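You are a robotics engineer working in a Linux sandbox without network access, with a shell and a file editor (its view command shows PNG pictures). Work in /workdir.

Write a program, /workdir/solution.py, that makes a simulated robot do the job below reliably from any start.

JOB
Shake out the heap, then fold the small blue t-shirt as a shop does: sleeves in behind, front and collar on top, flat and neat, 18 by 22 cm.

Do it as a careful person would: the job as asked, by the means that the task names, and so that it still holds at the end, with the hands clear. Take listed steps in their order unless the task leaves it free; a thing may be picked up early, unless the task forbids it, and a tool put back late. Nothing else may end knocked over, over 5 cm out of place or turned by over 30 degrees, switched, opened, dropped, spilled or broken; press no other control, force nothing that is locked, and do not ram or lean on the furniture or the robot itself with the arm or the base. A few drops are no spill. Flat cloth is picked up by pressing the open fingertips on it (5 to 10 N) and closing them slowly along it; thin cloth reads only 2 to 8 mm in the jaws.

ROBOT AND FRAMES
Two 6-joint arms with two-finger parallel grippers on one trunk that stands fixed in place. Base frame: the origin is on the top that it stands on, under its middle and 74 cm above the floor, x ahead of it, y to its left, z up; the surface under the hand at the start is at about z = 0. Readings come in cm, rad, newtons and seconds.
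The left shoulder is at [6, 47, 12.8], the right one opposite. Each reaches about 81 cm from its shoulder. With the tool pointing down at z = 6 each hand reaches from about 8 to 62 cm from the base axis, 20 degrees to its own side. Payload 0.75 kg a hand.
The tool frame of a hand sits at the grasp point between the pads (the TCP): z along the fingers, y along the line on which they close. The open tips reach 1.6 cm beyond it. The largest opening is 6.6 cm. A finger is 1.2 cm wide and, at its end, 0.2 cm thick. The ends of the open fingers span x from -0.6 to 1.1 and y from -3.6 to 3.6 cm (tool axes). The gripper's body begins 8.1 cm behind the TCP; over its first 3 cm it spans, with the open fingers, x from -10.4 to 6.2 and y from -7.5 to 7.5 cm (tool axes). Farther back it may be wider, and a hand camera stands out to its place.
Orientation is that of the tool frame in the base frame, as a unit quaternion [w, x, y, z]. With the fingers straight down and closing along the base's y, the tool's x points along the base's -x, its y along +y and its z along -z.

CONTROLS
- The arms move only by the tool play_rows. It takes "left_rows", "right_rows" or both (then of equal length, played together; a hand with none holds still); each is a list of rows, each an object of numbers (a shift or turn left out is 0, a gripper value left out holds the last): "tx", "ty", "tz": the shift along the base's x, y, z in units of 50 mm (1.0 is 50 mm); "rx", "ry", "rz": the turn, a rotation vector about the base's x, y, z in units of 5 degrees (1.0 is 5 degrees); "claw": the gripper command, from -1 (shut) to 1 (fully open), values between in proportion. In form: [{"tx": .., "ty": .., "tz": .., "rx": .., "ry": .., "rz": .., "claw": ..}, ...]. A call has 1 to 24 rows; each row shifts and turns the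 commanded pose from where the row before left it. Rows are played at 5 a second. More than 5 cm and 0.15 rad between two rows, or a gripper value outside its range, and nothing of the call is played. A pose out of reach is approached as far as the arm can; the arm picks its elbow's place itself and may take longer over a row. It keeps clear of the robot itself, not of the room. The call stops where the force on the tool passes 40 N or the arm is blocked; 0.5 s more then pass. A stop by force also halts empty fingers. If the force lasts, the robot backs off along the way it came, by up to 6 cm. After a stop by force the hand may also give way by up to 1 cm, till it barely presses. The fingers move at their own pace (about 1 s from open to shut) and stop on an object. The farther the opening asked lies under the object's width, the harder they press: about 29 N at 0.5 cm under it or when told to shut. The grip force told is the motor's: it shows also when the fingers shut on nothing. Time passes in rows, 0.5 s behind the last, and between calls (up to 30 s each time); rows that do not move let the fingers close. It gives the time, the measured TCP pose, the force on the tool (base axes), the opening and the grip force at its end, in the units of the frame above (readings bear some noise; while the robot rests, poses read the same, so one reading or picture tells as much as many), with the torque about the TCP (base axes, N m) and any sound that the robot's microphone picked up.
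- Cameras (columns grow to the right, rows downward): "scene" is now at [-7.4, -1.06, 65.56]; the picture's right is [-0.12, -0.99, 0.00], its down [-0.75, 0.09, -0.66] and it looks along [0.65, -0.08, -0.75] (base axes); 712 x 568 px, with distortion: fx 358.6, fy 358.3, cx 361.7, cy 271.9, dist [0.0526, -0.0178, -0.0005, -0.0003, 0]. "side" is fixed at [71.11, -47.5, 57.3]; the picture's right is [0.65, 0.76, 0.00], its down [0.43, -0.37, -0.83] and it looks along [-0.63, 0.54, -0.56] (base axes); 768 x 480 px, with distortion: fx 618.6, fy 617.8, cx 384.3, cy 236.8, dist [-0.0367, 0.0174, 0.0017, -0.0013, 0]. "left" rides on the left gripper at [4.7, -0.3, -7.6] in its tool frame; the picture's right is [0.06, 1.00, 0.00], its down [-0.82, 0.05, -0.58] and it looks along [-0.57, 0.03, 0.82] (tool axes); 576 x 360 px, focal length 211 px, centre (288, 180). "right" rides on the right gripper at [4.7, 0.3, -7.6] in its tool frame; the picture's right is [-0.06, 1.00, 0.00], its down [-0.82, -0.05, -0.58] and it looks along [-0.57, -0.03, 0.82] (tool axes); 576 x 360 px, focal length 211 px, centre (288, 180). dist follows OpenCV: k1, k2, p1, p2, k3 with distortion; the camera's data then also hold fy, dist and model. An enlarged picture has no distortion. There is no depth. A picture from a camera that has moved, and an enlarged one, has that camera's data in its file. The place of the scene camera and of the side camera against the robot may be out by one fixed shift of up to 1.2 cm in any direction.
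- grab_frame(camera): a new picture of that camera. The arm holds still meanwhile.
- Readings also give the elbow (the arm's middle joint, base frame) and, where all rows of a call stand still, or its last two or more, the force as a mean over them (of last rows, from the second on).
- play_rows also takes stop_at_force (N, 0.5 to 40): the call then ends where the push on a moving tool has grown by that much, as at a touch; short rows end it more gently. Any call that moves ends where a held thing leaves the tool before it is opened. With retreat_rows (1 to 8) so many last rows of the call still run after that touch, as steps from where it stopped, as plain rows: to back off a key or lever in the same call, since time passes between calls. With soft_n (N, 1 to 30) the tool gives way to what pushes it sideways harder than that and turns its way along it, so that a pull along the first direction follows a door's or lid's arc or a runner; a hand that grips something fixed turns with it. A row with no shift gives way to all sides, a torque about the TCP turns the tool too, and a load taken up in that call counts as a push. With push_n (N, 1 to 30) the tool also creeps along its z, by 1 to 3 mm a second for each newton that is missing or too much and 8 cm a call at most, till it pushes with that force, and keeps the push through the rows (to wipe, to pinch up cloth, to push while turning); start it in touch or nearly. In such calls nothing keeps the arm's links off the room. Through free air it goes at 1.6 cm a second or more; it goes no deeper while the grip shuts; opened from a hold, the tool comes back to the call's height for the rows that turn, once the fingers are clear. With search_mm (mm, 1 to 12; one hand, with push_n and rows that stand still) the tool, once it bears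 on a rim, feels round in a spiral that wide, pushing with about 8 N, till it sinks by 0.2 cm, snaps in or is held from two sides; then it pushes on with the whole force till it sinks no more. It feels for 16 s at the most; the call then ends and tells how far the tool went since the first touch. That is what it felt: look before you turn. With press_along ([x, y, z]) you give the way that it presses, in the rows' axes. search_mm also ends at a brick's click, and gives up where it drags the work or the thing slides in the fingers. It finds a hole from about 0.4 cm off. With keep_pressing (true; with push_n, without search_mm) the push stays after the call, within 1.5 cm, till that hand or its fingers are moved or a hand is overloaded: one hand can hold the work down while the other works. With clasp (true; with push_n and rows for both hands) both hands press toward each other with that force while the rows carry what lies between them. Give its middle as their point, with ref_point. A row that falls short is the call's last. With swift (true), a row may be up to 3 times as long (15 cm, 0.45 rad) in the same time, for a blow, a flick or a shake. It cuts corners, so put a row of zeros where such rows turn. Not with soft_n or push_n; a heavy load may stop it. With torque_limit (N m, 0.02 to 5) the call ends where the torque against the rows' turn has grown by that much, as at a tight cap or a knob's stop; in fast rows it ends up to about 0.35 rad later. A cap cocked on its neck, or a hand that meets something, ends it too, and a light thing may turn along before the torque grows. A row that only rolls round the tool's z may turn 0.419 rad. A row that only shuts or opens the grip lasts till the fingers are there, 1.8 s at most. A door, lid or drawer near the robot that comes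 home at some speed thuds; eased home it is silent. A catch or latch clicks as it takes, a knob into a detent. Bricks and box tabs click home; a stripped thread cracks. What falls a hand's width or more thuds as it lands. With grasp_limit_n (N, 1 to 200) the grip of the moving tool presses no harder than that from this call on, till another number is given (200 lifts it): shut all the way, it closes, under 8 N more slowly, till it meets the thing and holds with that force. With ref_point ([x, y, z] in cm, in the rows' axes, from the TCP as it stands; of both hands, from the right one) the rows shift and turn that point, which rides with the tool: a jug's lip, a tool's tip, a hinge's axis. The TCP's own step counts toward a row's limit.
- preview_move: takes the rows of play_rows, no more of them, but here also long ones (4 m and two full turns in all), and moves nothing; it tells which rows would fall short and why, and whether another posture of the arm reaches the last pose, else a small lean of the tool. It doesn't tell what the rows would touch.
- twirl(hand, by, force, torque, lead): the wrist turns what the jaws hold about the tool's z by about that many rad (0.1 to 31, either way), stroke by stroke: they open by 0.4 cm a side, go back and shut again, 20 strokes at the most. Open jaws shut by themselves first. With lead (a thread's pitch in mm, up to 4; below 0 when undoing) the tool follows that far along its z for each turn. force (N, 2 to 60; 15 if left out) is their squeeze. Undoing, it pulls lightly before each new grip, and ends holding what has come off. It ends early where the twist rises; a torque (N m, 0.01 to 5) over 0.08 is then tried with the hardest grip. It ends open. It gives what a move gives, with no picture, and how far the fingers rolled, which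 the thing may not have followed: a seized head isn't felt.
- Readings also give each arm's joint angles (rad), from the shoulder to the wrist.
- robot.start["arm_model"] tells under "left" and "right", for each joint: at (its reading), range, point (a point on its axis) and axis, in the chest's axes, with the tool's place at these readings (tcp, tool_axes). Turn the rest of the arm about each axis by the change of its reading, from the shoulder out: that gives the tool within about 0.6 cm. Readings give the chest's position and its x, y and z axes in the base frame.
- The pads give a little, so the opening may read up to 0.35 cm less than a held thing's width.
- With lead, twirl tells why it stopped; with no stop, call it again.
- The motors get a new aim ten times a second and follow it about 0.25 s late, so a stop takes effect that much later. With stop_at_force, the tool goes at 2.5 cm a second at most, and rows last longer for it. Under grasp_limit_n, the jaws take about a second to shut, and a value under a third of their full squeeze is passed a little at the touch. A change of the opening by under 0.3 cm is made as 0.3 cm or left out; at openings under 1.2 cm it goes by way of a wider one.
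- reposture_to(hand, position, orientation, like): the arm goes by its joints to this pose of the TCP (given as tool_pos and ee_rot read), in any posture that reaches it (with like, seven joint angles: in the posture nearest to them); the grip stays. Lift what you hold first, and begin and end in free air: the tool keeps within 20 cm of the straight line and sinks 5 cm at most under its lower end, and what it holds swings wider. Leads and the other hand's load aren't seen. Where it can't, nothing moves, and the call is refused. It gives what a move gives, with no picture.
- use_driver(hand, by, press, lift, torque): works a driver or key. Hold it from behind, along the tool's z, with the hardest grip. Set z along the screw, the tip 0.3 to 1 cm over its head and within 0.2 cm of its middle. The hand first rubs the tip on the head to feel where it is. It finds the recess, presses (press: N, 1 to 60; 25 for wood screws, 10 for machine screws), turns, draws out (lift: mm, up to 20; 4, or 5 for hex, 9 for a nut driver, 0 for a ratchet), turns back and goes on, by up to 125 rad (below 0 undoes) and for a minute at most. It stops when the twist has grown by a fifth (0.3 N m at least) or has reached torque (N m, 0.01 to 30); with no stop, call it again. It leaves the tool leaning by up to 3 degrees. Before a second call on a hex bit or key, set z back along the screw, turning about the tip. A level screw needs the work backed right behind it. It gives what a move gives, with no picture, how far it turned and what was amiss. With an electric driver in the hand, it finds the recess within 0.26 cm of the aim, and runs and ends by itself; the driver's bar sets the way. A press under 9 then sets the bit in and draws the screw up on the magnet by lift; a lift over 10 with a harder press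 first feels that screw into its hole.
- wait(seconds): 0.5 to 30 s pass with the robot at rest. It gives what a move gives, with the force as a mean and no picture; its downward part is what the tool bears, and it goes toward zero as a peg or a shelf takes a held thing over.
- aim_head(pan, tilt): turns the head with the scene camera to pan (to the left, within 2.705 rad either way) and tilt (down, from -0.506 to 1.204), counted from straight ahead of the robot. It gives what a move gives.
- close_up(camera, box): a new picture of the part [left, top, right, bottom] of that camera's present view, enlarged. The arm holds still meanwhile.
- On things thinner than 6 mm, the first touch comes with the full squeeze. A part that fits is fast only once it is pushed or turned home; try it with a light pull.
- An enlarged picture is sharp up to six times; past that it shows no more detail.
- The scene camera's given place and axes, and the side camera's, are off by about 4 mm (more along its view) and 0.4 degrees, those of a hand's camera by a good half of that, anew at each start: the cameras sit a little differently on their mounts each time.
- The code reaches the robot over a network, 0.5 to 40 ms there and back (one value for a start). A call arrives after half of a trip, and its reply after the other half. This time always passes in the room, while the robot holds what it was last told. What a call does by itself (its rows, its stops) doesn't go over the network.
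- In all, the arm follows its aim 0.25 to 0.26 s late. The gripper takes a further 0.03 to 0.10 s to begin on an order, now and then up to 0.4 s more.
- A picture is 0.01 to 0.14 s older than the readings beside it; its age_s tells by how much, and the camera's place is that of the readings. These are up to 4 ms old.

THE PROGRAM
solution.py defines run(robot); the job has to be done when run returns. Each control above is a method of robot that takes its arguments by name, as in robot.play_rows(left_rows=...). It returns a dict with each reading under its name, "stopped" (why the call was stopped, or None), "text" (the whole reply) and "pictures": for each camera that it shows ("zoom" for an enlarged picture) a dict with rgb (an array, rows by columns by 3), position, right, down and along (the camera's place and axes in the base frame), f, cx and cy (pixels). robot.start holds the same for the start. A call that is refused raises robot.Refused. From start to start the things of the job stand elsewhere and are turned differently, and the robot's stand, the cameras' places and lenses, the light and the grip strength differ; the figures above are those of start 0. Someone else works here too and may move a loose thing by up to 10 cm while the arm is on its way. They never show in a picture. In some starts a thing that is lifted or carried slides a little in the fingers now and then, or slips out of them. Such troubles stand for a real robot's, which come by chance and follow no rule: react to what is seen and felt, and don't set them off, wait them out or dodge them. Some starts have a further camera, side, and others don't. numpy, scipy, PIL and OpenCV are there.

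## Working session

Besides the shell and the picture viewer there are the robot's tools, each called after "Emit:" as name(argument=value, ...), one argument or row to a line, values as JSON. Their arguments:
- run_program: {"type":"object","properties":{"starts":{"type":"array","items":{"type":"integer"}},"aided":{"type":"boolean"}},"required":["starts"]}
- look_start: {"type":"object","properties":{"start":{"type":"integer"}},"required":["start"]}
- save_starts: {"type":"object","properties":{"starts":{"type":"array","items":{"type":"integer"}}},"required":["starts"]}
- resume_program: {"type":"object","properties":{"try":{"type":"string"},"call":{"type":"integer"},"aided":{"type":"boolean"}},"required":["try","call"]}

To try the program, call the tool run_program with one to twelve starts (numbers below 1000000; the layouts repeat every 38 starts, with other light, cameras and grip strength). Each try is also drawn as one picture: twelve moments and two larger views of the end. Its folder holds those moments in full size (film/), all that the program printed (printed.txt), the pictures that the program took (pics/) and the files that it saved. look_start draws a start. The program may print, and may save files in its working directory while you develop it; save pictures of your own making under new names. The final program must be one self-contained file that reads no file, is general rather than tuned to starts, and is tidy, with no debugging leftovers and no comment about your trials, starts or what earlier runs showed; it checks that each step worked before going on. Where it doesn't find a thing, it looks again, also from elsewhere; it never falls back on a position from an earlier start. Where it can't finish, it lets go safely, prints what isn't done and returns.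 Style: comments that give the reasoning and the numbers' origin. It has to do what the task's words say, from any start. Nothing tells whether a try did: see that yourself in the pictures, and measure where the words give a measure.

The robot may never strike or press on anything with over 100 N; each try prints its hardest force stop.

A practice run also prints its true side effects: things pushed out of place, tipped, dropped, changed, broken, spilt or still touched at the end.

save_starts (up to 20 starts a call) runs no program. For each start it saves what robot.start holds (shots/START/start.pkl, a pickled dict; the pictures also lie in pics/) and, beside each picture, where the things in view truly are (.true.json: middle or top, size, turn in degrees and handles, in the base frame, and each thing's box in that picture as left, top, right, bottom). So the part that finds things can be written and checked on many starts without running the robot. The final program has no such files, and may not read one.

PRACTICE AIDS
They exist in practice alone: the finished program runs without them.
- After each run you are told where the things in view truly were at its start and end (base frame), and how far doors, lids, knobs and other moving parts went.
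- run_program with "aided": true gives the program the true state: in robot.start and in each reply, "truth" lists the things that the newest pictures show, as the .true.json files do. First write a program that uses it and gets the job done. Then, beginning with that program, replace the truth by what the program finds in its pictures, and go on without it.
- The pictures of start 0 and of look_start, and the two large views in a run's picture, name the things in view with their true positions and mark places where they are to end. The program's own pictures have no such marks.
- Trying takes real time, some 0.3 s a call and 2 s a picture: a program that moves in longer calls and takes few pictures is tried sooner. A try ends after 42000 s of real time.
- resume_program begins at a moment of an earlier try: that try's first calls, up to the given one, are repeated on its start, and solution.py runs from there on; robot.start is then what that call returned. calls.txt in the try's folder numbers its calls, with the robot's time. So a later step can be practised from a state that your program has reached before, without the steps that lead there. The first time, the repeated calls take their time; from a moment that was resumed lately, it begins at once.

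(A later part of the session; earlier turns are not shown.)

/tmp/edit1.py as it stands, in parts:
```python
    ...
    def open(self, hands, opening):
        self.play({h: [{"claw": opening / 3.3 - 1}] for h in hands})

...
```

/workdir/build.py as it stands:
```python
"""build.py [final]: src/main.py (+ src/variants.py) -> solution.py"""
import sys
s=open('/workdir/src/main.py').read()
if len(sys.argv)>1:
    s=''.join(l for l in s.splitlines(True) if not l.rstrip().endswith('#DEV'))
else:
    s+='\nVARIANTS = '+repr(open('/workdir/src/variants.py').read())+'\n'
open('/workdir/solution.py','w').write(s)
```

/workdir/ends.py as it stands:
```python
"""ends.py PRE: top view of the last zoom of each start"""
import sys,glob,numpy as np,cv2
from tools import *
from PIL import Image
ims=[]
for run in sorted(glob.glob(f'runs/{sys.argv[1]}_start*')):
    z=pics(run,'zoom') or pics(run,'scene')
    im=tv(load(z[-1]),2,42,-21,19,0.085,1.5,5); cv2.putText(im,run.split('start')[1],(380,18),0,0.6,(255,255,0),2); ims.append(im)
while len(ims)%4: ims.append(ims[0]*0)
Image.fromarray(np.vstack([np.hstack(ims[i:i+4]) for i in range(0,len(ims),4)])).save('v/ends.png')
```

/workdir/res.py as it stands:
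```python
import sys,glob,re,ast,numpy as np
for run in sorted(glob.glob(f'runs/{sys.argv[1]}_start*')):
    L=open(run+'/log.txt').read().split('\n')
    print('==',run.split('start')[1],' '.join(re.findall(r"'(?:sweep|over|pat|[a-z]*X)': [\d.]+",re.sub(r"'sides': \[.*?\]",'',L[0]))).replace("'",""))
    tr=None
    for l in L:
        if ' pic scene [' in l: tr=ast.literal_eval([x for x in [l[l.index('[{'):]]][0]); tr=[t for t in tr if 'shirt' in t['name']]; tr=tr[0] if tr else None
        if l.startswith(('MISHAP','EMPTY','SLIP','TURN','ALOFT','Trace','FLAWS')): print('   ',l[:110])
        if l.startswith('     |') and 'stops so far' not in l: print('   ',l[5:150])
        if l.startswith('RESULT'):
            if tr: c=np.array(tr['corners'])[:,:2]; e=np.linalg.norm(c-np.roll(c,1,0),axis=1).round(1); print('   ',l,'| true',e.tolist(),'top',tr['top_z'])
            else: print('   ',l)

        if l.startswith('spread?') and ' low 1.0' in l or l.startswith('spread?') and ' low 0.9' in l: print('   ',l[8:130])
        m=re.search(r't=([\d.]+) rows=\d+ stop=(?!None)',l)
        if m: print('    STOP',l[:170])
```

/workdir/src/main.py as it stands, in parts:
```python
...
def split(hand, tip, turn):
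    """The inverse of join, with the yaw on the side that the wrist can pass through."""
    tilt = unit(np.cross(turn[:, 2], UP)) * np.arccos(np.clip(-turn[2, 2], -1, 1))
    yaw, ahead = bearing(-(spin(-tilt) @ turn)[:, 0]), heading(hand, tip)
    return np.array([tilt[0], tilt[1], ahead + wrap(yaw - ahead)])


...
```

```bash
cd /workdir && echo 'globals().update(GIVE_UP=260, REDO_TILL=150)' > src/variants.py && python3 build.py && rm -f /tmp/log.txt && P=runs/010_start119/pics; timeout 550 python3 fake.py $P/004_scene.png $P/101_scene.png $P/106_scene.png $P/121_scene.png $P/138_scene.png $P/153_scene.png -- $P/101_scene.png | tail -5; grep '!!\|Trace\|RESULT' /tmp/log.txt | head; cat fake.py | head -80
```

```text
Not done: it is not folded.
RESULT 20.83 20.44 fill 0.94 fish 38.56 post 7.6
"""kinematic stand-in: replays recorded pictures; checks row limits, reach and clearances.
usage: fake.py FIRST_SCENE_PNG [later scene pngs ...]  (the world advances at each release)"""
import pickle, json, sys, os, numpy as np, cv2
from scipy.spatial.transform import Rotation as Rot
sys.path.insert(0,'/workdir')
import solution as S
from tools import load
class Fake:
    class Refused(Exception): pass
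    def __init__(s,worlds,hang):
        s.start=pickle.load(open(f'/workdir/shots/0/start.pkl','rb'))
        s.r={k:v for k,v in s.start.items() if k not in('pictures','truth')}; s.r['text']='t: 0'
        s.worlds=[load(w) for w in worlds]; s.k=0; s.carried=s.high=False; s.hang=[load(h) for h in hang]; s.nh=0
    def pose(s,h):
        R=Rot.from_quat(np.roll(s.r[h+'_ee_rot'],-1)).as_matrix(); return np.array(s.r[h+'_tool_pos'])+1.6*R[:,2],R
    def play_rows(s,left_rows=None,right_rows=None,swift=False,**k):
        rows={h:r for h,r in(('left',left_rows),('right',right_rows)) if r}; n=len(next(iter(rows.values())))
        assert all(len(r)==n<=24 for r in rows.values())
        worst=[0,99,99,99]; opened=False
        for i in range(n):
            for h in rows:
                w=rows[h][i]; p=np.array(s.r[h+'_tool_pos']);R=Rot.from_quat(np.roll(s.r[h+'_ee_rot'],-1))
                d=np.array([w.get(a,0) for a in('tx','ty','tz')])*5; v=np.radians(np.array([w.get(a,0) for a in('rx','ry','rz')])*5)
                f=3 if swift else 1
                assert np.linalg.norm(d)<=5*f and np.linalg.norm(v)<=.15*f,(d,v)
                if 'claw' in w:
                    assert -1<=w['claw']<=1
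                    opened|=s.r[h+'_gripper_width']<1 and w['claw']>-.9
                    s.r[h+'_gripper_width']=max(0.4,(w['claw']+1)*3.3); s.r[h+'_gripper_force']=20*(w['claw']<-.9)
                s.r[h+'_tool_pos']=(p+d).tolist(); s.r[h+'_ee_rot']=np.roll((Rot.from_rotvec(v)*R).as_quat(),1).tolist()
            B={h:S.spheres(h,*s.pose(h)) for h in S.HANDS}
            worst=[max(worst[0],*[S.posture(h,*s.pose(h))[0] for h in B]),min(worst[1],S.gap(B['left'],B['right'])),min(worst[2],*[S.gap(b,S.FIXTURES) for b in B.values()]),min(worst[3],*[(b[2:,2]-b[2:,3]).min() for b in B.values()])]
        if worst[0]>0.01 or min(worst[1:])<0.8: S.LOG('   !! strain %.2f arms %.1f post %.1f table %.1f'%tuple(worst),'t',s.r['t'])
        if any(s.r[h+'_gripper_width']<1 for h in rows) and n>6: s.carried=True
        if s.carried and (opened or s.high and s.pose('left')[0][2]<25): s.k=min(s.k+1,len(s.worlds)-1); s.carried=s.high=False
        s.high=s.pose('left')[0][2]>35
        s.r['t']=round(s.r['t']+.5+.2*n,1)
        return dict(s.r)
    def aim_head(s,**k): s.r['t']+=1; return dict(s.r)
    def wait(s,seconds): s.r['t']+=seconds; return dict(s.r)
    def grab_frame(s,camera):
        W=s.worlds[s.k]
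        if camera=='side': return {}
        if camera=='scene':
            if s.pose('left')[0][2]>35: s.nh+=1; return {'pictures':{camera:s.hang[min(s.nh,len(s.hang))-1]}}
            return {'pictures':{camera:W}}
        tip,R=s.pose(camera); g=1 if camera=='left' else -1
        c=dict(position=tip+R@[4.7,-.3*g,-9.2],right=R@[.06*g,1,0],down=R@[-.82,.05*g,-.58],along=R@[-.57,.03*g,.82],f=211,cx=288,cy=180)
        u,v=np.meshgrid(np.arange(576)-288,np.arange(360)-180); d=c['along']+u[...,None]/211*c['right']+v[...,None]/211*c['down']
        P=c['position']+d*((0.5-c['position'][2])/np.minimum(d[...,2],-1e-3))[...,None]
        c['rgb']=S.sample(W,P+[0.6,-0.4,0]); return {'pictures':{camera:c}}
    def close_up(s,camera,box): return {}
if __name__=='__main__':
    a=sys.argv[1:]; i=a.index('--') ; f=Fake(a[:i],a[i+1:]); os.chdir('/tmp')
    if os.path.exists('log.txt'): os.remove('log.txt')
    S.run(f)
```

Emit:
run_program(
  starts=[1048,1086,1124,1162,1200,1028,1025,1022,1049,1027,1033,1036],
  aided=false,
)

```text
start 1048: the program ran to its end; ended at 169 s after 132 calls; force stops 0; side effects: none; picture: runs/020_start1048/film.png
truly, at the start (base frame, cm): small blue t-shirt middle [14.7, -20.7, 2.8], its own corners (two of the hem, then the upper outer ends) [[21.2, -20.0, 0.2], [15.3, -13.0, 0.2], [11.5, -11.6, 0.1], [21.8, -26.7, 0.1]], the middle of its top edge [4.6, -22.5, 0.2], 20% lying open
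truly, at the end (base frame, cm): small blue t-shirt middle [20.7, 0.3, 1.7], its own corners (two of the hem, then the upper outer ends) [[20.1, 2.6, 1.9], [22.0, 3.4, 2.4], [18.9, -4.1, 3.5], [19.6, 3.2, 1.7]], the middle of its top edge [7.5, 0.9, 0.2], 27% lying open
truly, parts that move: green gift box left front ear turns from 90 (shut) to 0 (open) degrees: -0 at the start, -0 to -0 on the way, -0 at the end; green gift box front wall turns from 90 (shut) to 0 (open) degrees: 0 at the start, 0 to 0 on the way, 0 at the end; green gift box right front ear turns from 90 (shut) to 0 (open) degrees: -0 at the start, -0 to -0 on the way, -0 at the end
The shirt is shaken out and folded.

start 1086: the program ran to its end; ended at 197 s after 141 calls; force stops 0; side effects: none; picture: runs/020_start1086/film.png
truly, at the start (base frame, cm): small blue t-shirt middle [14.7, -20.7, 2.8], its own corners (two of the hem, then the upper outer ends) [[21.2, -20.0, 0.2], [15.3, -13.0, 0.2], [11.5, -11.6, 0.1], [21.8, -26.7, 0.1]], the middle of its top edge [4.6, -22.5, 0.2], 20% lying open
truly, at the end (base frame, cm): small blue t-shirt middle [20.1, 1.3, 1.7], its own corners (two of the hem, then the upper outer ends) [[24.5, 3.8, 0.6], [19.5, -0.8, 1.7], [21.4, 1.4, 2.1], [20.0, -4.7, 2.1]], the middle of its top edge [9.7, 7.3, 0.4], 26% lying open
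The shirt is shaken out and folded.

start 1124: the program ran to its end; ended at 168 s after 130 calls; force stops 0; side effects: none; picture: runs/020_start1124/film.png
truly, at the start (base frame, cm): small blue t-shirt middle [14.7, -20.7, 2.8], its own corners (two of the hem, then the upper outer ends) [[21.2, -20.0, 0.2], [15.3, -13.0, 0.2], [11.5, -11.6, 0.1], [21.8, -26.7, 0.1]], the middle of its top edge [4.6, -22.5, 0.2], 20% lying open
truly, at the end (base frame, cm): small blue t-shirt middle [20.0, 1.5, 1.6], its own corners (two of the hem, then the upper outer ends) [[22.2, 3.6, 1.6], [17.3, 1.3, 1.9], [23.3, 4.2, 1.5], [20.5, -0.8, 1.7]], the middle of its top edge [8.7, 4.4, 0.2], 27% lying open
truly, parts that move: green gift box left inner wall turns from 90 (shut) to 0 (open) degrees: 0 at the start, 0 to 0 on the way, 0 at the end; green gift box left outer wall turns from 90 (shut) to 0 (open) degrees: -0 at the start, -0 to -0 on the way, -0 at the end; green gift box left front ear turns from 90 (shut) to 0 (open) degrees: -0 at the start, -0 to -0 on the way, -0 at the end; green gift box front wall turns from 90 (shut) to 0 (open) degrees: 0 at the start, 0 to 0 on the way, 0 at the end; green gift box right front ear turns from 90 (shut) to 0 (open) degrees: -0 at the start, -0 to -0 on the way, -0 at the end; green gift box right outer wall turns from 90 (shut) to 0 (open) degrees: -0 at the start, -0 to -0 on the way, -0 at the end; green gift box right inner wall turns from 90 (shut) to 0 (open) degrees: 0 at the start, 0 to 0 on the way, 0 at the end
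Not done: it measures 20.0 by 20.1 cm; its outline is not square.

start 1162: the program ran to its end; ended at 271 s after 203 calls; force stops 0; side effects: child tee is still touched; picture: runs/020_start1162/film.png
truly, at the start (base frame, cm): small blue t-shirt middle [14.7, -20.7, 2.8], its own corners (two of the hem, then the upper outer ends) [[21.2, -20.0, 0.2], [15.3, -13.0, 0.2], [11.5, -11.6, 0.1], [21.8, -26.7, 0.1]], the middle of its top edge [4.6, -22.5, 0.2], 20% lying open
truly, at the end (base frame, cm): small blue t-shirt middle [10.1, -3.5, 1.8], its own corners (two of the hem, then the upper outer ends) [[22.8, 12.0, 1.2], [14.5, 12.1, 1.5], [7.4, -4.3, 3.0], [5.5, 1.8, 5.9]], the middle of its top edge [7.1, -17.1, 1.7], 34% lying open
Not done: it is not folded; the hem was not found.

start 1200: the program ran to its end; ended at 137 s after 98 calls; force stops 0; side effects: none; picture: runs/020_start1200/film.png
truly, at the start (base frame, cm): small blue t-shirt middle [14.7, -20.7, 2.8], its own corners (two of the hem, then the upper outer ends) [[21.2, -20.0, 0.2], [15.3, -13.0, 0.2], [11.5, -11.6, 0.1], [21.8, -26.7, 0.1]], the middle of its top edge [4.6, -22.5, 0.2], 20% lying open
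truly, at the end (base frame, cm): small blue t-shirt middle [18.7, 0.6, 1.6], its own corners (two of the hem, then the upper outer ends) [[22.7, 2.7, 0.8], [15.0, 1.8, 2.5], [20.9, 0.0, 2.0], [19.2, -4.4, 1.4]], the middle of its top edge [7.0, 4.4, 0.7], 27% lying open
The shirt is shaken out and folded.

start 1028: the program ran to its end; ended at 163 s after 125 calls; force stops 0; side effects: none; picture: runs/020_start1028/film.png
truly, at the start (base frame, cm): small blue t-shirt middle [18.6, -25.0, 2.8], its own corners (two of the hem, then the upper outer ends) [[24.2, -28.5, 0.2], [23.9, -19.3, 0.2], [21.8, -15.8, 0.1], [20.5, -34.1, 0.1]], the middle of its top edge [9.6, -20.2, 0.2], 20% lying open
truly, at the end (base frame, cm): small blue t-shirt middle [21.5, 1.0, 1.4], its own corners (two of the hem, then the upper outer ends) [[14.0, -0.1, 1.0], [13.9, 3.5, 0.7], [20.0, -4.5, 2.1], [27.3, 1.2, 1.3]], the middle of its top edge [9.0, -1.3, 0.2], 27% lying open
The shirt is shaken out and folded.

start 1025: the program ran to its end; ended at 157 s after 119 calls; force stops 0; side effects: none; picture: runs/020_start1025/film.png
truly, at the start (base frame, cm): small blue t-shirt middle [12.7, -24.1, 2.8], its own corners (two of the hem, then the upper outer ends) [[18.4, -27.2, 0.2], [17.5, -18.1, 0.2], [15.2, -14.8, 0.1], [15.2, -33.1, 0.1]], the middle of its top edge [3.4, -20.0, 0.2], 20% lying open
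truly, at the end (base frame, cm): small blue t-shirt middle [21.0, 0.7, 1.4], its own corners (two of the hem, then the upper outer ends) [[14.3, -1.6, 1.4], [14.9, 2.8, 1.3], [18.8, -2.8, 2.1], [20.1, 2.1, 1.0]], the middle of its top edge [8.4, 2.1, 0.2], 28% lying open
truly, parts that move: green gift box left outer wall turns from 90 (shut) to 0 (open) degrees: -0 at the start, -0 to -0 on the way, -0 at the end; green gift box left front ear turns from 90 (shut) to 0 (open) degrees: -0 at the start, -0 to -0 on the way, -0 at the end; green gift box front wall turns from 90 (shut) to 0 (open) degrees: 0 at the start, 0 to 0 on the way, 0 at the end; green gift box right outer wall turns from 90 (shut) to 0 (open) degrees: -0 at the start, -0 to -0 on the way, -0 at the end; green gift box right front ear turns from 90 (shut) to 0 (open) degrees: -0 at the start, -0 to -0 on the way, -0 at the end
The shirt is shaken out and folded.

start 1022: the program ran to its end; ended at 166 s after 129 calls; force stops 0; side effects: none; picture: runs/020_start1022/film.png
truly, at the start (base frame, cm): small blue t-shirt middle [24.5, -19.6, 2.8], its own corners (two of the hem, then the upper outer ends) [[30.1, -23.1, 0.2], [29.8, -13.9, 0.2], [27.7, -10.4, 0.1], [26.4, -28.7, 0.1]], the middle of its top edge [15.6, -14.8, 0.2], 20% lying open
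truly, at the end (base frame, cm): small blue t-shirt middle [21.8, 0.8, 1.3], its own corners (two of the hem, then the upper outer ends) [[15.9, -8.1, 1.6], [13.3, 3.4, 0.4], [19.2, -2.8, 1.2], [18.8, 5.8, 1.4]], the middle of its top edge [9.9, 3.0, 0.2], 29% lying open
Not done: it measures 20.4 by 22.3 cm; its outline is not square.

start 1049: the program ran to its end; ended at 157 s after 116 calls; force stops 0; side effects: none; picture: runs/020_start1049/film.png
truly, at the start (base frame, cm): small blue t-shirt middle [22.0, -28.5, 2.8], its own corners (two of the hem, then the upper outer ends) [[27.6, -31.7, 0.2], [27.0, -22.6, 0.2], [24.8, -19.2, 0.1], [24.2, -37.5, 0.1]], the middle of its top edge [12.8, -24.0, 0.2], 20% lying open
truly, at the end (base frame, cm): small blue t-shirt middle [24.0, -0.1, 1.3], its own corners (two of the hem, then the upper outer ends) [[18.0, 0.0, 1.6], [15.5, 5.5, 0.7], [22.3, -3.9, 1.2], [20.5, 2.7, 0.5]], the middle of its top edge [14.0, 4.4, 0.9], 27% lying open
The shirt is shaken out and folded.

start 1027: the program ran to its end; ended at 298 s after 213 calls; force stops 0; side effects: none; picture: runs/020_start1027/film.png
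truly, at the start (base frame, cm): small blue t-shirt middle [25.9, -1.4, 2.8], its own corners (two of the hem, then the upper outer ends) [[32.1, 0.6, 0.2], [24.9, 6.3, 0.2], [20.8, 6.8, 0.1], [34.1, -5.8, 0.1]], the middle of its top edge [16.5, -5.3, 0.2], 20% lying open
truly, at the end (base frame, cm): small blue t-shirt middle [22.9, -3.7, 1.3], its own corners (two of the hem, then the upper outer ends) [[15.1, -4.2, 1.4], [16.1, -1.7, 0.9], [22.9, -3.3, 2.3], [23.8, -1.7, 1.4]], the middle of its top edge [11.7, -4.8, 0.2], 27% lying open
The shirt is shaken out and folded.

start 1033: the program ran to its end; ended at 222 s after 162 calls; force stops 0; side effects: none; picture: runs/020_start1033/film.png
truly, at the start (base frame, cm): small blue t-shirt middle [18.8, 14.6, 2.8], its own corners (two of the hem, then the upper outer ends) [[12.3, 14.9, 0.2], [17.0, 7.1, 0.2], [20.6, 5.1, 0.1], [12.7, 21.7, 0.1]], the middle of its top edge [29.0, 14.8, 0.2], 20% lying open
truly, at the end (base frame, cm): small blue t-shirt middle [21.8, -1.4, 1.3], its own corners (two of the hem, then the upper outer ends) [[15.2, -3.6, 0.8], [16.9, -1.1, 0.8], [18.4, 10.9, 0.1], [24.3, -5.8, 0.9]], the middle of its top edge [9.3, -2.3, 0.5], 30% lying open
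Not done: it measures 20.1 by 23.9 cm; its outline is not square.

start 1036: the program ran to its end; ended at 193 s after 145 calls; force stops 0; side effects: none; picture: runs/020_start1036/film.png
truly, at the start (base frame, cm): small blue t-shirt middle [33.9, -10.1, 2.8], its own corners (two of the hem, then the upper outer ends) [[40.1, -8.1, 0.2], [32.9, -2.4, 0.2], [28.8, -1.9, 0.1], [42.1, -14.5, 0.1]], the middle of its top edge [24.4, -14.0, 0.2], 20% lying open
truly, at the end (base frame, cm): small blue t-shirt middle [23.0, -3.0, 1.3], its own corners (two of the hem, then the upper outer ends) [[16.3, -3.7, 1.6], [15.6, -0.2, 1.1], [20.9, -0.6, 0.5], [26.2, -12.1, 2.1]], the middle of its top edge [11.7, -3.8, 0.2], 28% lying open
The shirt is shaken out and folded.
```

```bash
cd /workdir && cp src/main.py src/main_020.py && python3 res.py 020 2>&1 | cut -c1-260 | head -60 && python3 ends.py 020
```

```text
== 1022 
    [5.85, -0.53, 0.0] 2.24 width 31.44 length 41.86 low 1.0 high 1.0 sleeves [23.62, 20.7]
    EMPTY ['right']
    RESULT 20.4 22.26 fill 0.93 fish 36.2 post 9.04
    FLAWS ['it measures 20.4 by 22.3 cm', 'its outline is not square']
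== 1025 
    [5.31, 0.65, 0.0] -2.09 width 32.17 length 36.25 low 1.0 high 1.0 sleeves [24.6, 24.03]
    RESULT 18.06 23.41 fill 0.96 fish 33.96 post 7.38
    FLAWS []
== 1027 
    EMPTY ['right']
    [11.76, -3.93, 0.0] -7.87 width 28.99 length 41.09 low 1.0 high 0.96 sleeves [21.61, 14.96]
    [10.03, 0.73, 0.0] -20.01 width 27.76 length 42.09 low 0.95 high 0.95 sleeves [24.6, 14.27]
    [11.92, -3.31, 0.0] -4.15 width 31.87 length 44.13 low 1.0 high 1.0 sleeves [24.92, 24.3]
    RESULT 17.64 22.13 fill 0.96 fish 35.8 post 10.6
    FLAWS []
== 1028 
    [6.64, 0.41, 0.0] 1.33 width 32.23 length 34.9 low 1.0 high 1.0 sleeves [24.61, 23.8]
    RESULT 19.1 22.33 fill 0.93 fish 35.24 post 8.24
    FLAWS []
== 1033 
    TURN
    [12.39, 0.13, 0.0] -1.35 width 31.54 length 43.3 low 1.0 high 1.0 sleeves [18.17, 18.53]
    EMPTY ['right']
    RESULT 20.13 23.87 fill 0.88 fish 30.0 post 8.16
    FLAWS ['it measures 20.1 by 23.9 cm', 'its outline is not square']
== 1036 
    TURN
    [11.27, -3.09, 0.0] 1.34 width 31.73 length 43.47 low 1.0 high 1.0 sleeves [24.57, 19.98]
    RESULT 18.64 22.33 fill 0.96 fish 36.12 post 10.07
    FLAWS []
== 1048 
    TURNUP
    [7.47, -0.53, 0.0] -3.8 width 32.28 length 29.46 low 1.0 high 1.0 sleeves [24.46, 21.09]
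    RESULT 18.76 21.8 fill 0.96 fish 29.52 post 7.53
    FLAWS []
== 1049 
    [7.99, 0.84, 0.0] -4.4 width 31.34 length 44.16 low 1.0 high 1.0 sleeves [24.6, 19.14]
    EMPTY ['right']
    RESULT 18.07 21.14 fill 0.98 fish 36.48 post 12.2
    FLAWS []
== 1086 
    MISHAP the shirt shows no free end
    ALOFT
    TURNUP
    [7.36, 0.02, 0.0] -6.44 width 32.31 length 30.69 low 1.0 high 1.0 sleeves [21.08, 19.77]
    RESULT 18.89 20.84 fill 0.95 fish 31.56 post 6.83
    FLAWS []
== 1124 
    TURNUP
    [7.16, -0.17, 0.0] -5.7 width 31.78 length 31.4 low 1.0 high 1.0 sleeves [24.31, 18.58]
    RESULT 20.05 20.15 fill 0.92 fish 30.96 post 6.55
    FLAWS ['it measures 20.0 by 20.1 cm', 'its outline is not square']
== 1162 
    EMPTY ['left']
    EMPTY ['left']
    EMPTY ['left']
    MISHAP the shirt shows no free end
    ALOFT
    MISHAP the shirt shows no free end
```

View /workdir/v/ends.png

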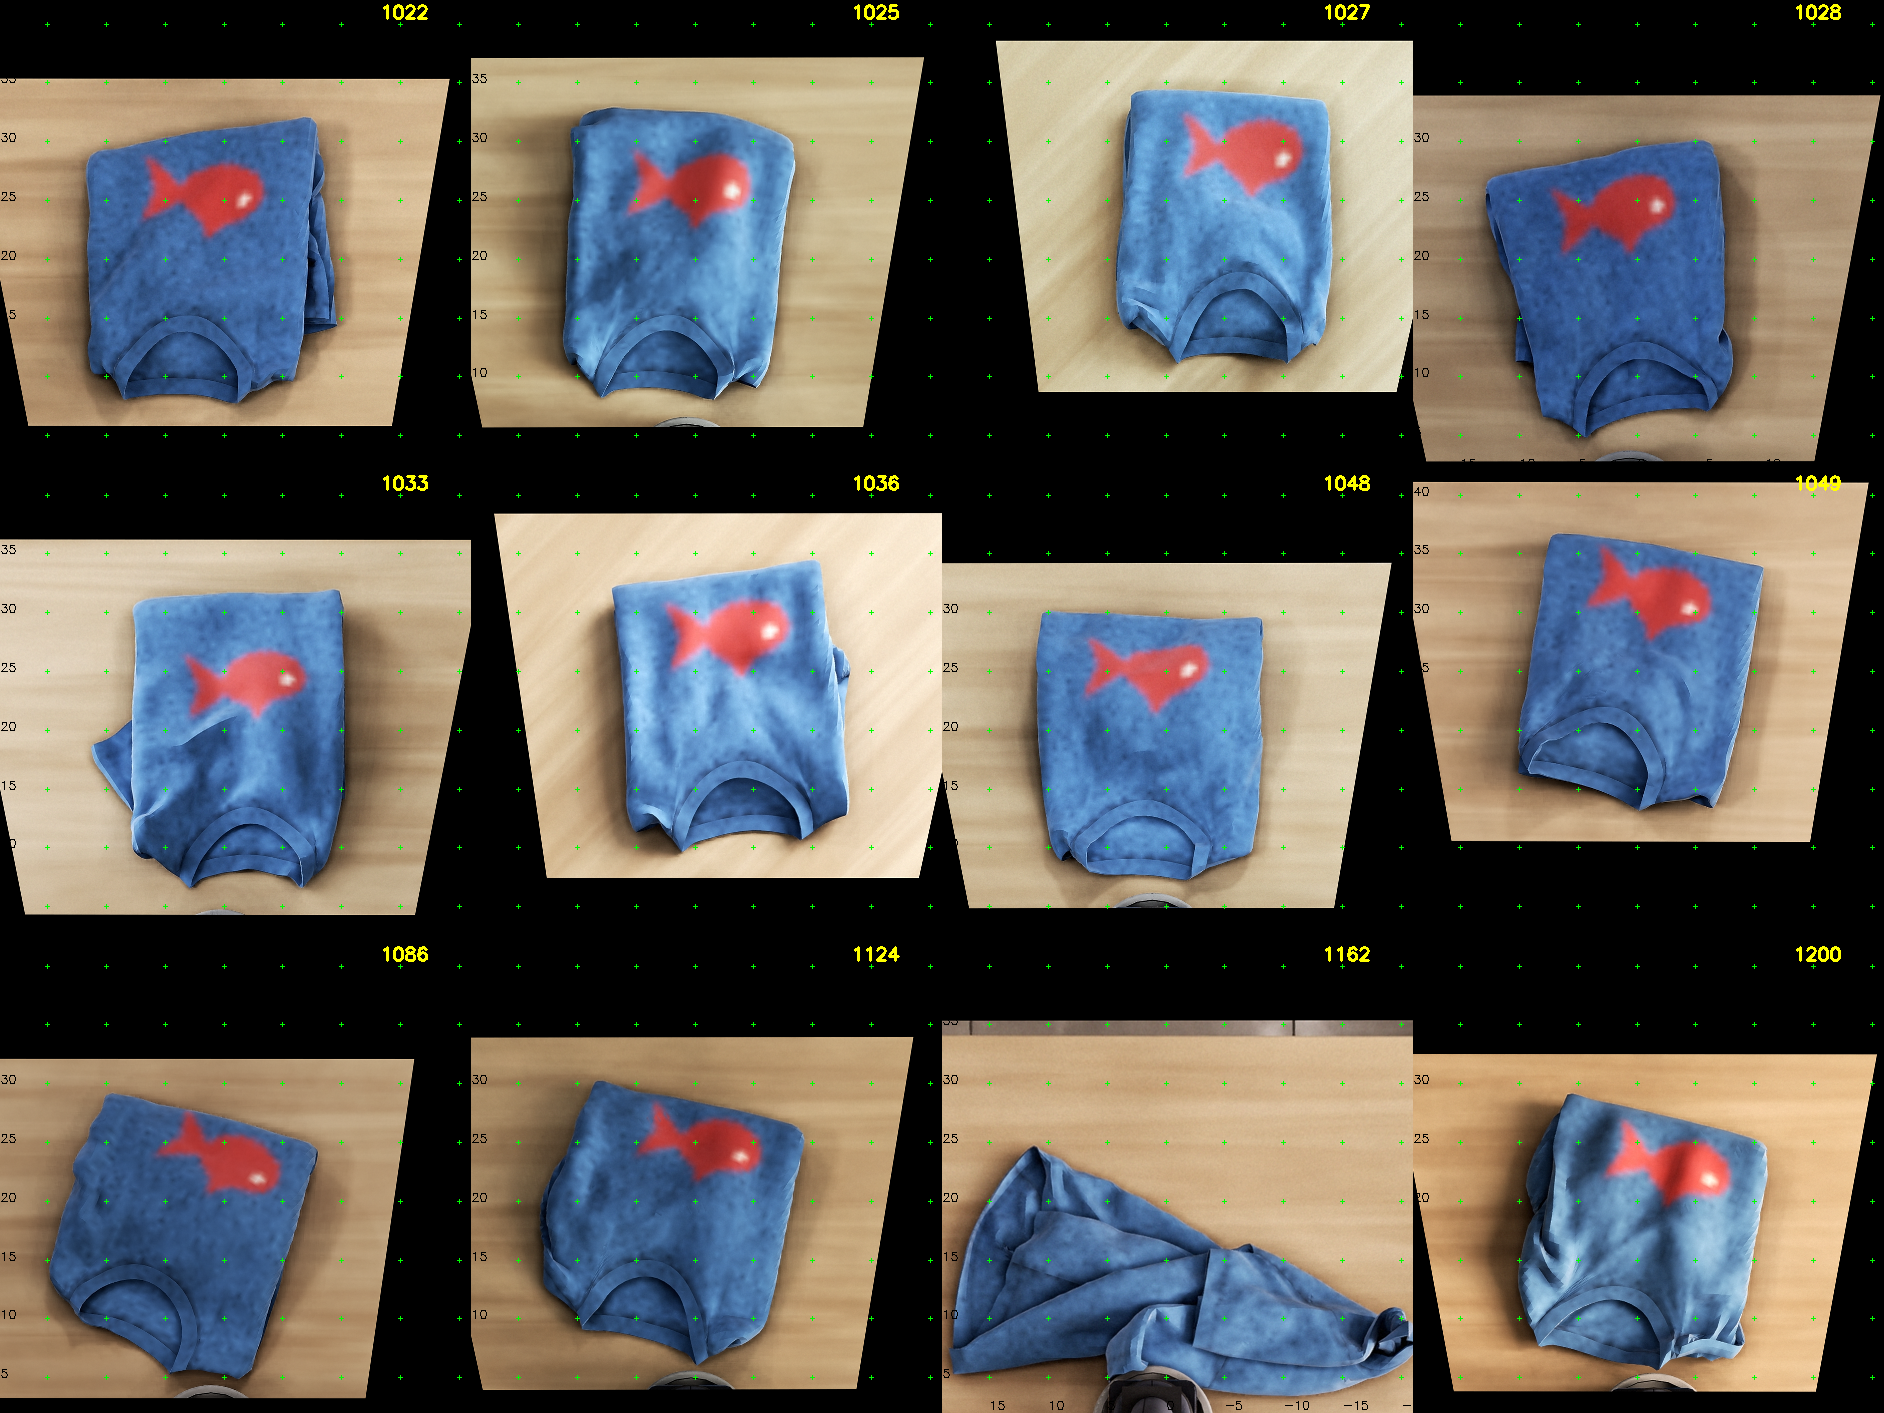

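```bash
cd /workdir && python3 res.py 020 2>&1 | cut -c1-260 | sed -n 60,90p; cat seq.py; ls runs/020_start1162 runs/020_start1162/pics | head -30
```

```text
    MISHAP the shirt shows no free end
    ALOFT
    EMPTY ['left']
    EMPTY ['left']
    EMPTY ['left']
    MISHAP the hem was not found
== 1200 
    TURNUP
    [7.36, 0.83, 0.0] -5.9 width 31.56 length 30.99 low 1.0 high 1.0 sleeves [23.8, 23.21]
    RESULT 18.95 20.63 fill 0.95 fish 28.56 post 6.45
    FLAWS []
"""seq.py RUNPREFIX starts... : one row per start with the top views at each look (zoom)"""
import sys,glob,re,numpy as np,cv2
from tools import *
from PIL import Image
pre=sys.argv[1]; rows=[]
for s in sys.argv[2:]:
    run=f'runs/{pre}_start{s}'
    z=pics(run,'zoom')[1:]
    ims=[tv(load(p),0,58,-30,26,0.25,0.5,10) for p in z]
    for im,p in zip(ims,z): cv2.putText(im,s+' '+p.split('/')[-1][:3],(140,14),0,0.5,(255,255,0),2)
    rows+=[ims[i:i+9] for i in range(0,len(ims),9)]
n=max(len(r) for r in rows)
Image.fromarray(np.vstack([np.hstack(r+[r[0]*0]*(n-len(r))) for r in rows])).save('v/seq.png')
runs/020_start1162:
calls.txt
film
film.png
log.txt
pics
printed.txt
solution.py

runs/020_start1162/pics:
000_left.json
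000_left.png
000_right.json
000_right.png
000_scene.json
000_scene.png
000_side.json
000_side.png
003_scene.json
003_scene.png
004_scene.json
004_scene.png
005_zoom.json
005_zoom.png
007_scene.json
007_scene.png
008_left.json
008_left.png
009_right.json
009_right.png
```

```bash
cd /workdir && python3 seq.py 020 1162 1033 1022 1124 1027 && grep -v '^  \[\|^  to\|^     |\|turns\|^place\|^look' runs/020_start1162/log.txt | cut -c1-170 | head -100
```

```text
table [(0.0, 85.0), (0.0, 35.0)]
spread? [7.36, -15.63, 0.0] -25.7 width 15.6 length 20.52 low 0.5 high 0.44 sleeves [9.23, 8.49]
== tips
pinch {'left': [11.7, -11.1], 'right': [24.2, -23.7]} cost 0
tip left [11.75, -11.15, 0.0] -> [12.0, -9.6, 0.0] 0.2
tip right [24.2, -23.72, 0.0] -> [26.8, -25.8, 0.0] 0.19
replan True
hang span 20.76 sag 9.0 length 27.0 aside -8.5 fish False square False
hang span 27.58 sag 8.2 length 25.0 aside -7.8 fish False square False
hang span 34.14 sag 5.4 length 26.8 aside -7.8 fish False square False
== hem
pinch {'right': [32.4, 11.2], 'left': [9.1, 14.4]} cost 0
realign right [32.36, 11.17, 0.0] [0.0, -1.8, 0.0] 0.89
realign left [9.13, 14.44, 0.0] [-2.6, 3.0, 0.0] 0.62
hang span 24.51 sag 2.2 length 48.2 aside 6.0 fish True square False
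hang span 28.81 sag 0.2 length 47.6 aside 7.6 fish True square False
regrasp left [20.56, 6.55, 0.0]
pinch {'left': [20.6, 6.6]} cost 0
realign left [20.56, 6.55, 0.0] [-1.2, -0.8, 0.0] 0.86
hang span 37.29 sag 7.4 length 38.0 aside -8.0 fish False square False
hang span 39.58 sag 6.0 length 36.2 aside -5.2 fish False square False
hang span 42.55 sag 4.6 length 35.0 aside -7.0 fish False square False
regrasp right [17.15, -5.41, 0.0]
pinch {'right': [17.1, -5.4]} cost 0
realign right [17.15, -5.41, 0.0] [1.6, 0.4, 0.0] 0.93
hang span 32.29 sag 2.4 length 48.0 aside -0.3 fish False square False
regrasp left [18.6, 17.36, 0.0]
pinch {'left': [18.6, 17.4]} cost 0
realign left [18.6, 17.36, 0.0] [-0.4, 0.4, 0.0] -0.02
EMPTY ['left']
realign left [18.6, 17.36, 0.0] [-0.2, 0.4, 0.0] -0.02
EMPTY ['left']
realign left [18.6, 17.36, 0.0] [0.0, 0.4, 0.0] -0.01
EMPTY ['left']
hang span 0.0 sag 1.8 length 54.2 aside -6.0 fish False square False
MISHAP the shirt shows no free end
ALOFT
spread? [8.59, -6.1, 0.0] 6.15 width 16.18 length 21.46 low 0.56 high 0.68 sleeves [11.8, 8.74]
== tips
pinch {'left': [18.5, 4.8], 'right': [26.3, -9.5]} cost 0
tip left [18.47, 4.82, 0.0] -> [20.6, 5.4, 0.0] 0.09
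tip right [26.32, -9.53, 0.0] -> [27.6, -11.0, 0.0] 0.16
replan True
hang span 14.95 sag 1.6 length 39.4 aside 6.6 fish True square False
MISHAP the shirt shows no free end
ALOFT
spread? [5.64, 0.47, 0.0] 6.38 width 20.25 length 14.78 low 0.47 high 0.49 sleeves [12.74, 14.56]
== tips
pinch {'left': [12.2, 12.0], 'right': [10.3, -11.7]} cost 0
tip left [12.19, 12.01, 0.0] -> [9.8, 14.2, 0.0] 0.19
replan True
hang span 24.32 sag -0.6 length 17.6 aside -2.3 fish True square False
regrasp left [20.72, 4.96, 0.0]
pinch {'left': [20.7, 5.0]} cost 0
realign left [20.72, 4.96, 0.0] [-1.0, 1.0, 0.0] 0.84
hang span 21.37 sag -1.6 length 23.4 aside 10.6 fish True square False
regrasp left [30.72, 9.48, 0.0]
pinch {'left': [30.7, 9.5]} cost 0
realign left [30.72, 9.48, 0.0] [0.2, 0.8, 0.0] 0.84
hang span 30.51 sag 3.2 length 33.8 aside -12.7 fish False square False
regrasp right [17.65, -0.5, 0.0]
pinch {'right': [17.6, -0.5]} cost 0
realign right [17.65, -0.5, 0.0] [0.8, 0.0, 0.0] 0.9
hang span 22.79 sag 1.0 length 47.4 aside -8.0 fish True square False
regrasp left [19.72, 11.17, 0.0]
pinch {'left': [19.7, 11.2]} cost 0
realign left [19.72, 11.17, 0.0] [-3.0, 0.0, 0.0] 0.61
EMPTY ['left']
realign left [19.72, 11.17, 0.0] [1.6, -2.2, 0.0] 0.55
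EMPTY ['left']
realign left [19.72, 11.17, 0.0] [-3.0, -3.0, 0.0] 0.69
EMPTY ['left']
hang span 0.0 sag 2.0 length 53.6 aside -2.8 fish True square False
regrasp left [15.92, -1.66, 0.0]
pinch {'left': [15.9, -1.7]} cost 0
realign left [15.92, -1.66, 0.0] [3.0, 0.8, 0.0] 0.44
hang span 30.21 sag 4.2 length 27.6 aside 1.0 fish False square False
hang span 30.46 sag 4.4 length 28.2 aside 1.64 fish False square False
hang span 32.56 sag 3.8 length 27.2 aside 4.0 fish False square False
regrasp right [23.12, 8.76, 0.0]
pinch {'right': [23.1, 8.8]} cost 0
realign right [23.12, 8.76, 0.0] [0.8, -0.6, 0.0] 0.93
MISHAP the hem was not found
spread? [5.29, -2.52, 0.0] -9.55 width 36.65 length 17.06 low 0.62 high 0.46 sleeves [19.6, 19.88]
```

View /workdir/v/seq.png

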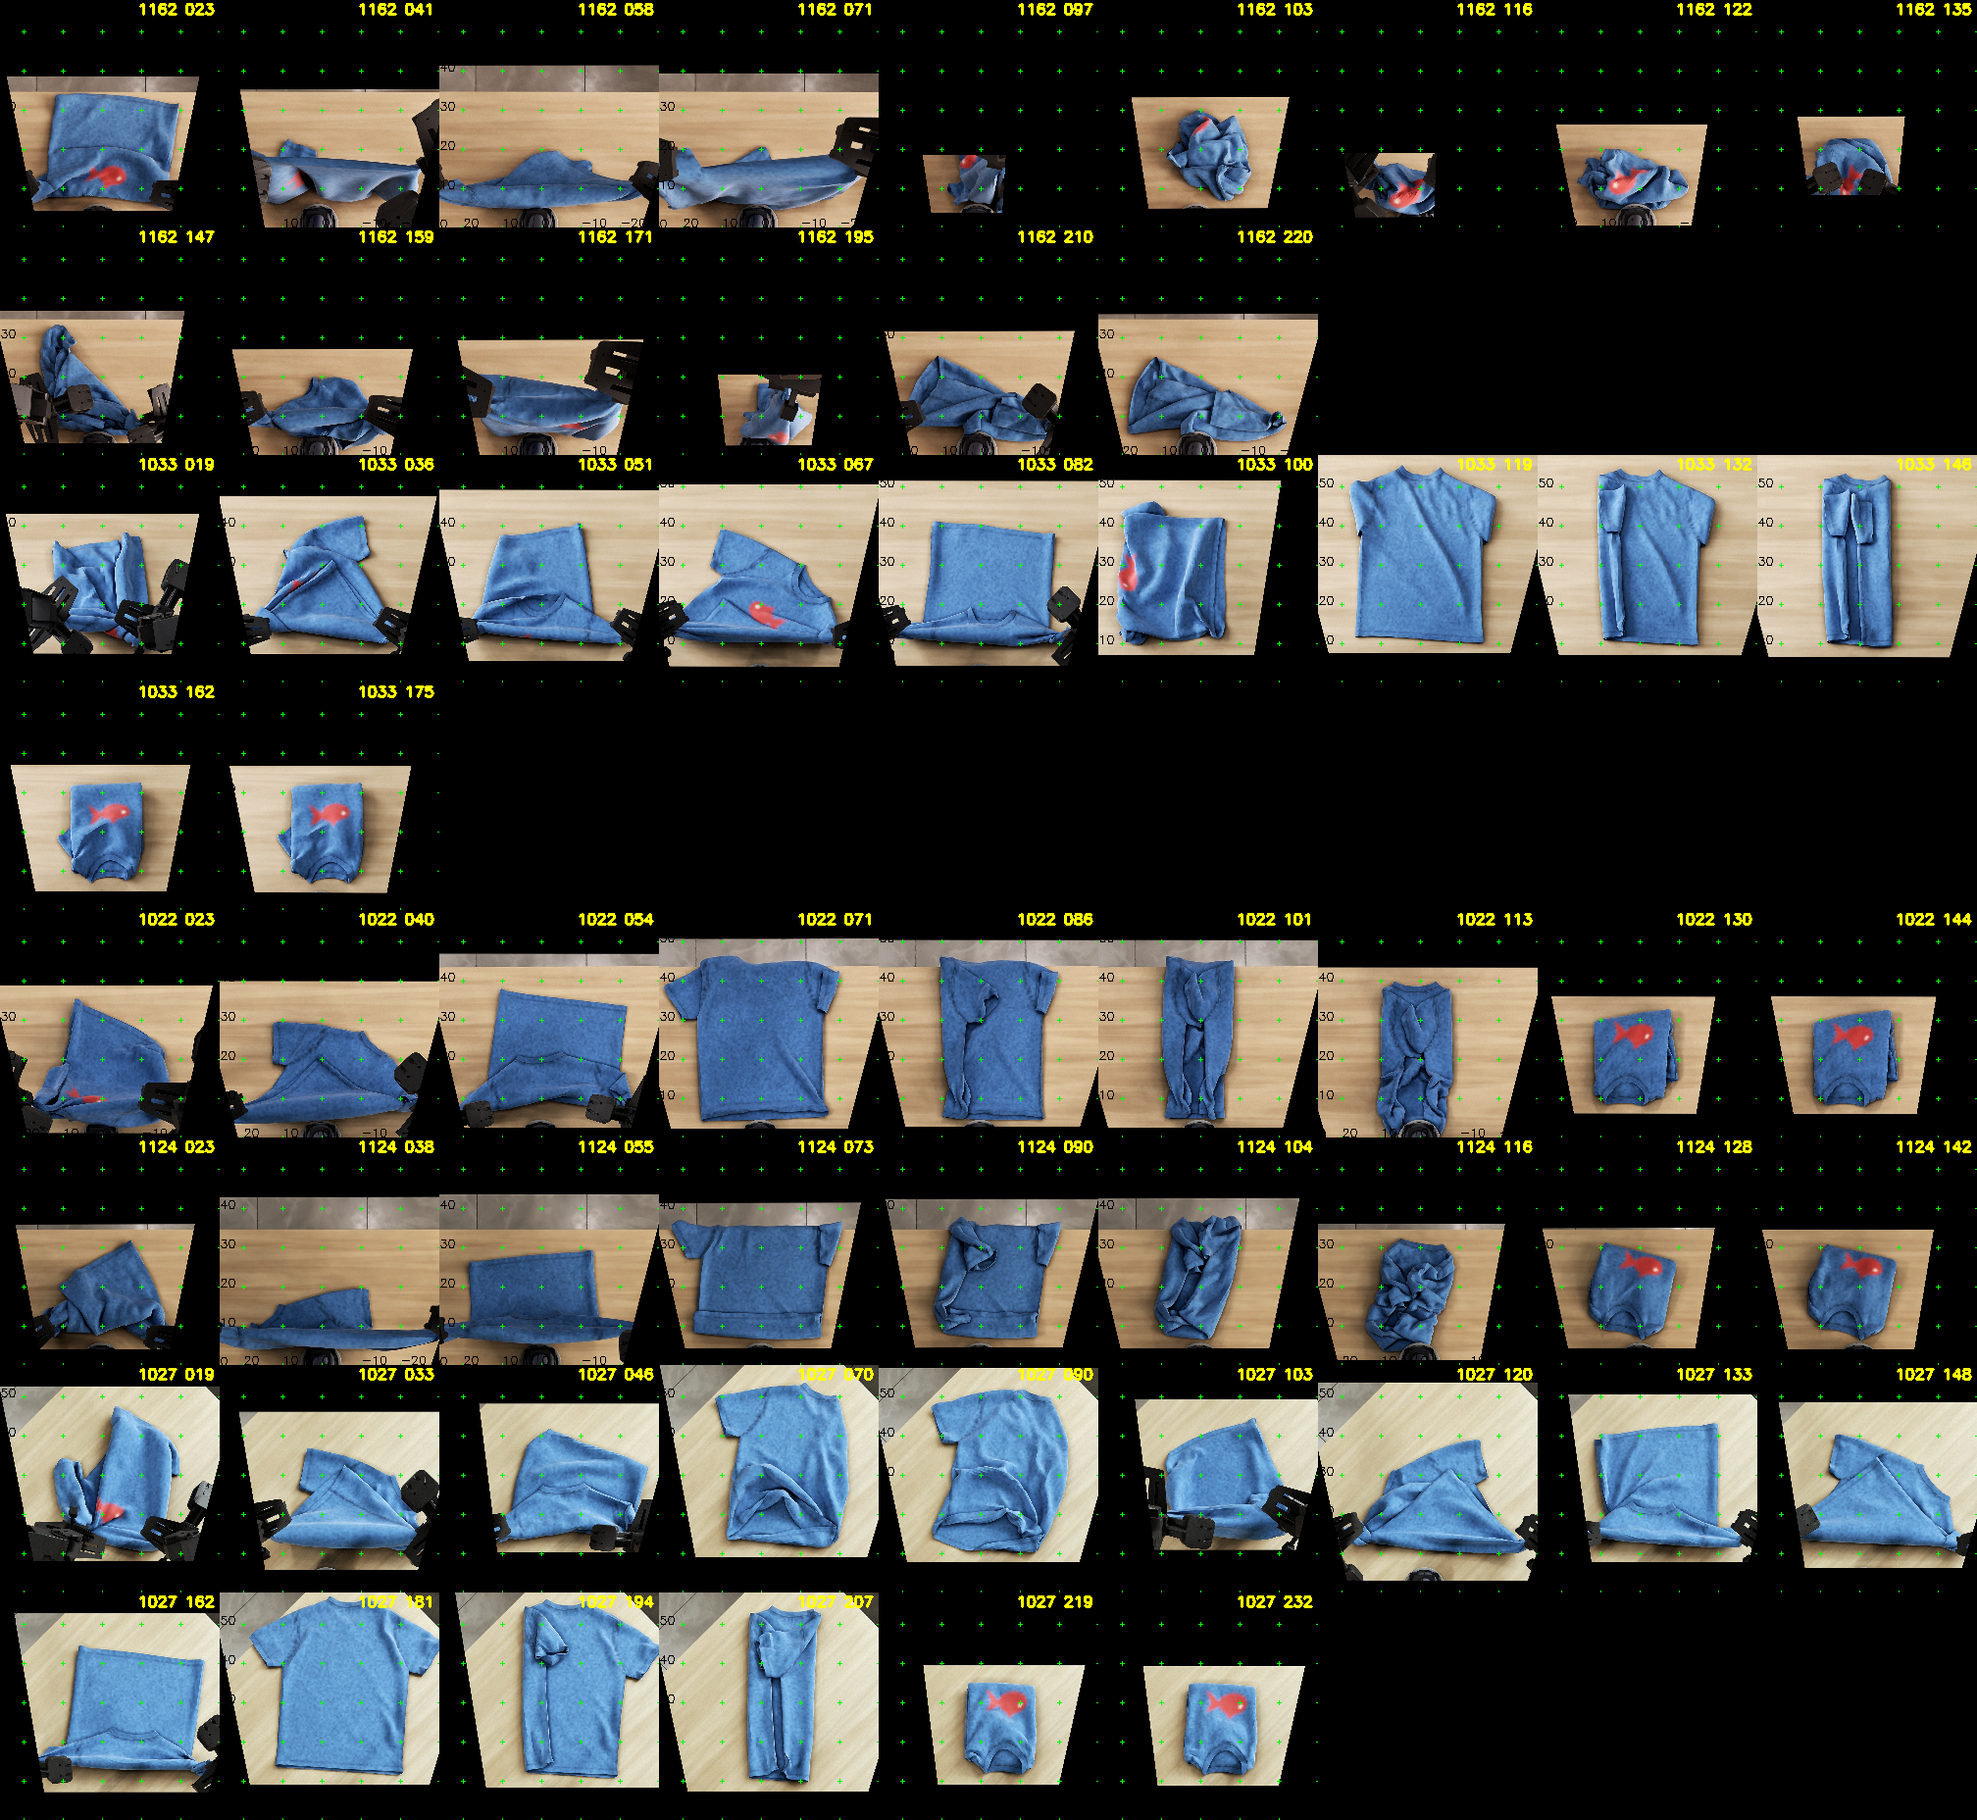

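```bash
cd /workdir && cat > t_low.py <<'EOF'
import glob,re,numpy as np
rows=[]
for run in sorted(glob.glob('runs/01[6-9]_start*')+glob.glob('runs/020_start*')):
    try: L=open(run+'/log.txt').read().split('\n')
    except: continue
    length=None; tos=[]; place=None
    for i,l in enumerate(L):
        if l.startswith('place'): place=eval(re.search(r'\[.*?\]',l).group())
        if l.startswith('hang span'): length=float(l.split()[6]); tos=[]
        if l.startswith('  to ') and length: tos.append([eval(x) for x in re.findall(r'\[.*?\]',l)])
        if length and len(tos)==1 and (l.startswith('regrasp') or 'no free end' in l or l.startswith('== hem')):
            z=tos[0][0][2]
            kind='none' if 'no free' in l else 'hem' if 'hem' in l else 'tip'
            p=eval(re.search(r'\[.*?\]',l).group()) if kind=='tip' else [np.nan]*3
            e=0; sc=None
            for m in L[i+1:]:
                if m.startswith('hang span') or m.startswith('MISHAP'): break
                e+=m.startswith('EMPTY')
                if m.startswith('realign') and sc is None: sc=float(m.split()[-1])
            rows.append((run[5:],int(run.split('start')[1])%38,z,length,kind,p[0]-place[0],e,sc)); length=None
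for lo,hi in((0,4),(4,8),(8,14),(14,20),(20,40)):
    r=[x for x in rows if lo<=x[2]<hi]
    if r: print(lo,hi,'n',len(r),'none',sum(x[4]=='none' for x in r),'hem',sum(x[4]=='hem' for x in r),'empty3',sum(x[6]>=3 for x in r),'lowscore',sum((x[7] or 1)<.7 for x in r),'u',np.nanpercentile([x[5] for x in r],[10,50,90]).round(1),'layouts',sorted({x[1] for x in r}))
for x in rows:
    if x[2]>=14: print(x)
EOF
python3 t_low.py | cut -c1-200
```

```text
Traceback (most recent call last):
  File "/workdir/t_low.py", line 14, in <module>
    p=eval(re.search(r'\[.*?\]',l).group()) if kind=='tip' else [np.nan]*3
      ~~~~^^^^^^^^^^^^^^^^^^^^^^^^^^^^^^^^^
  File "<string>", line 1
    [(38.2, 'right', [19.0, -13.0]
     ^
SyntaxError: '(' was never closed
```

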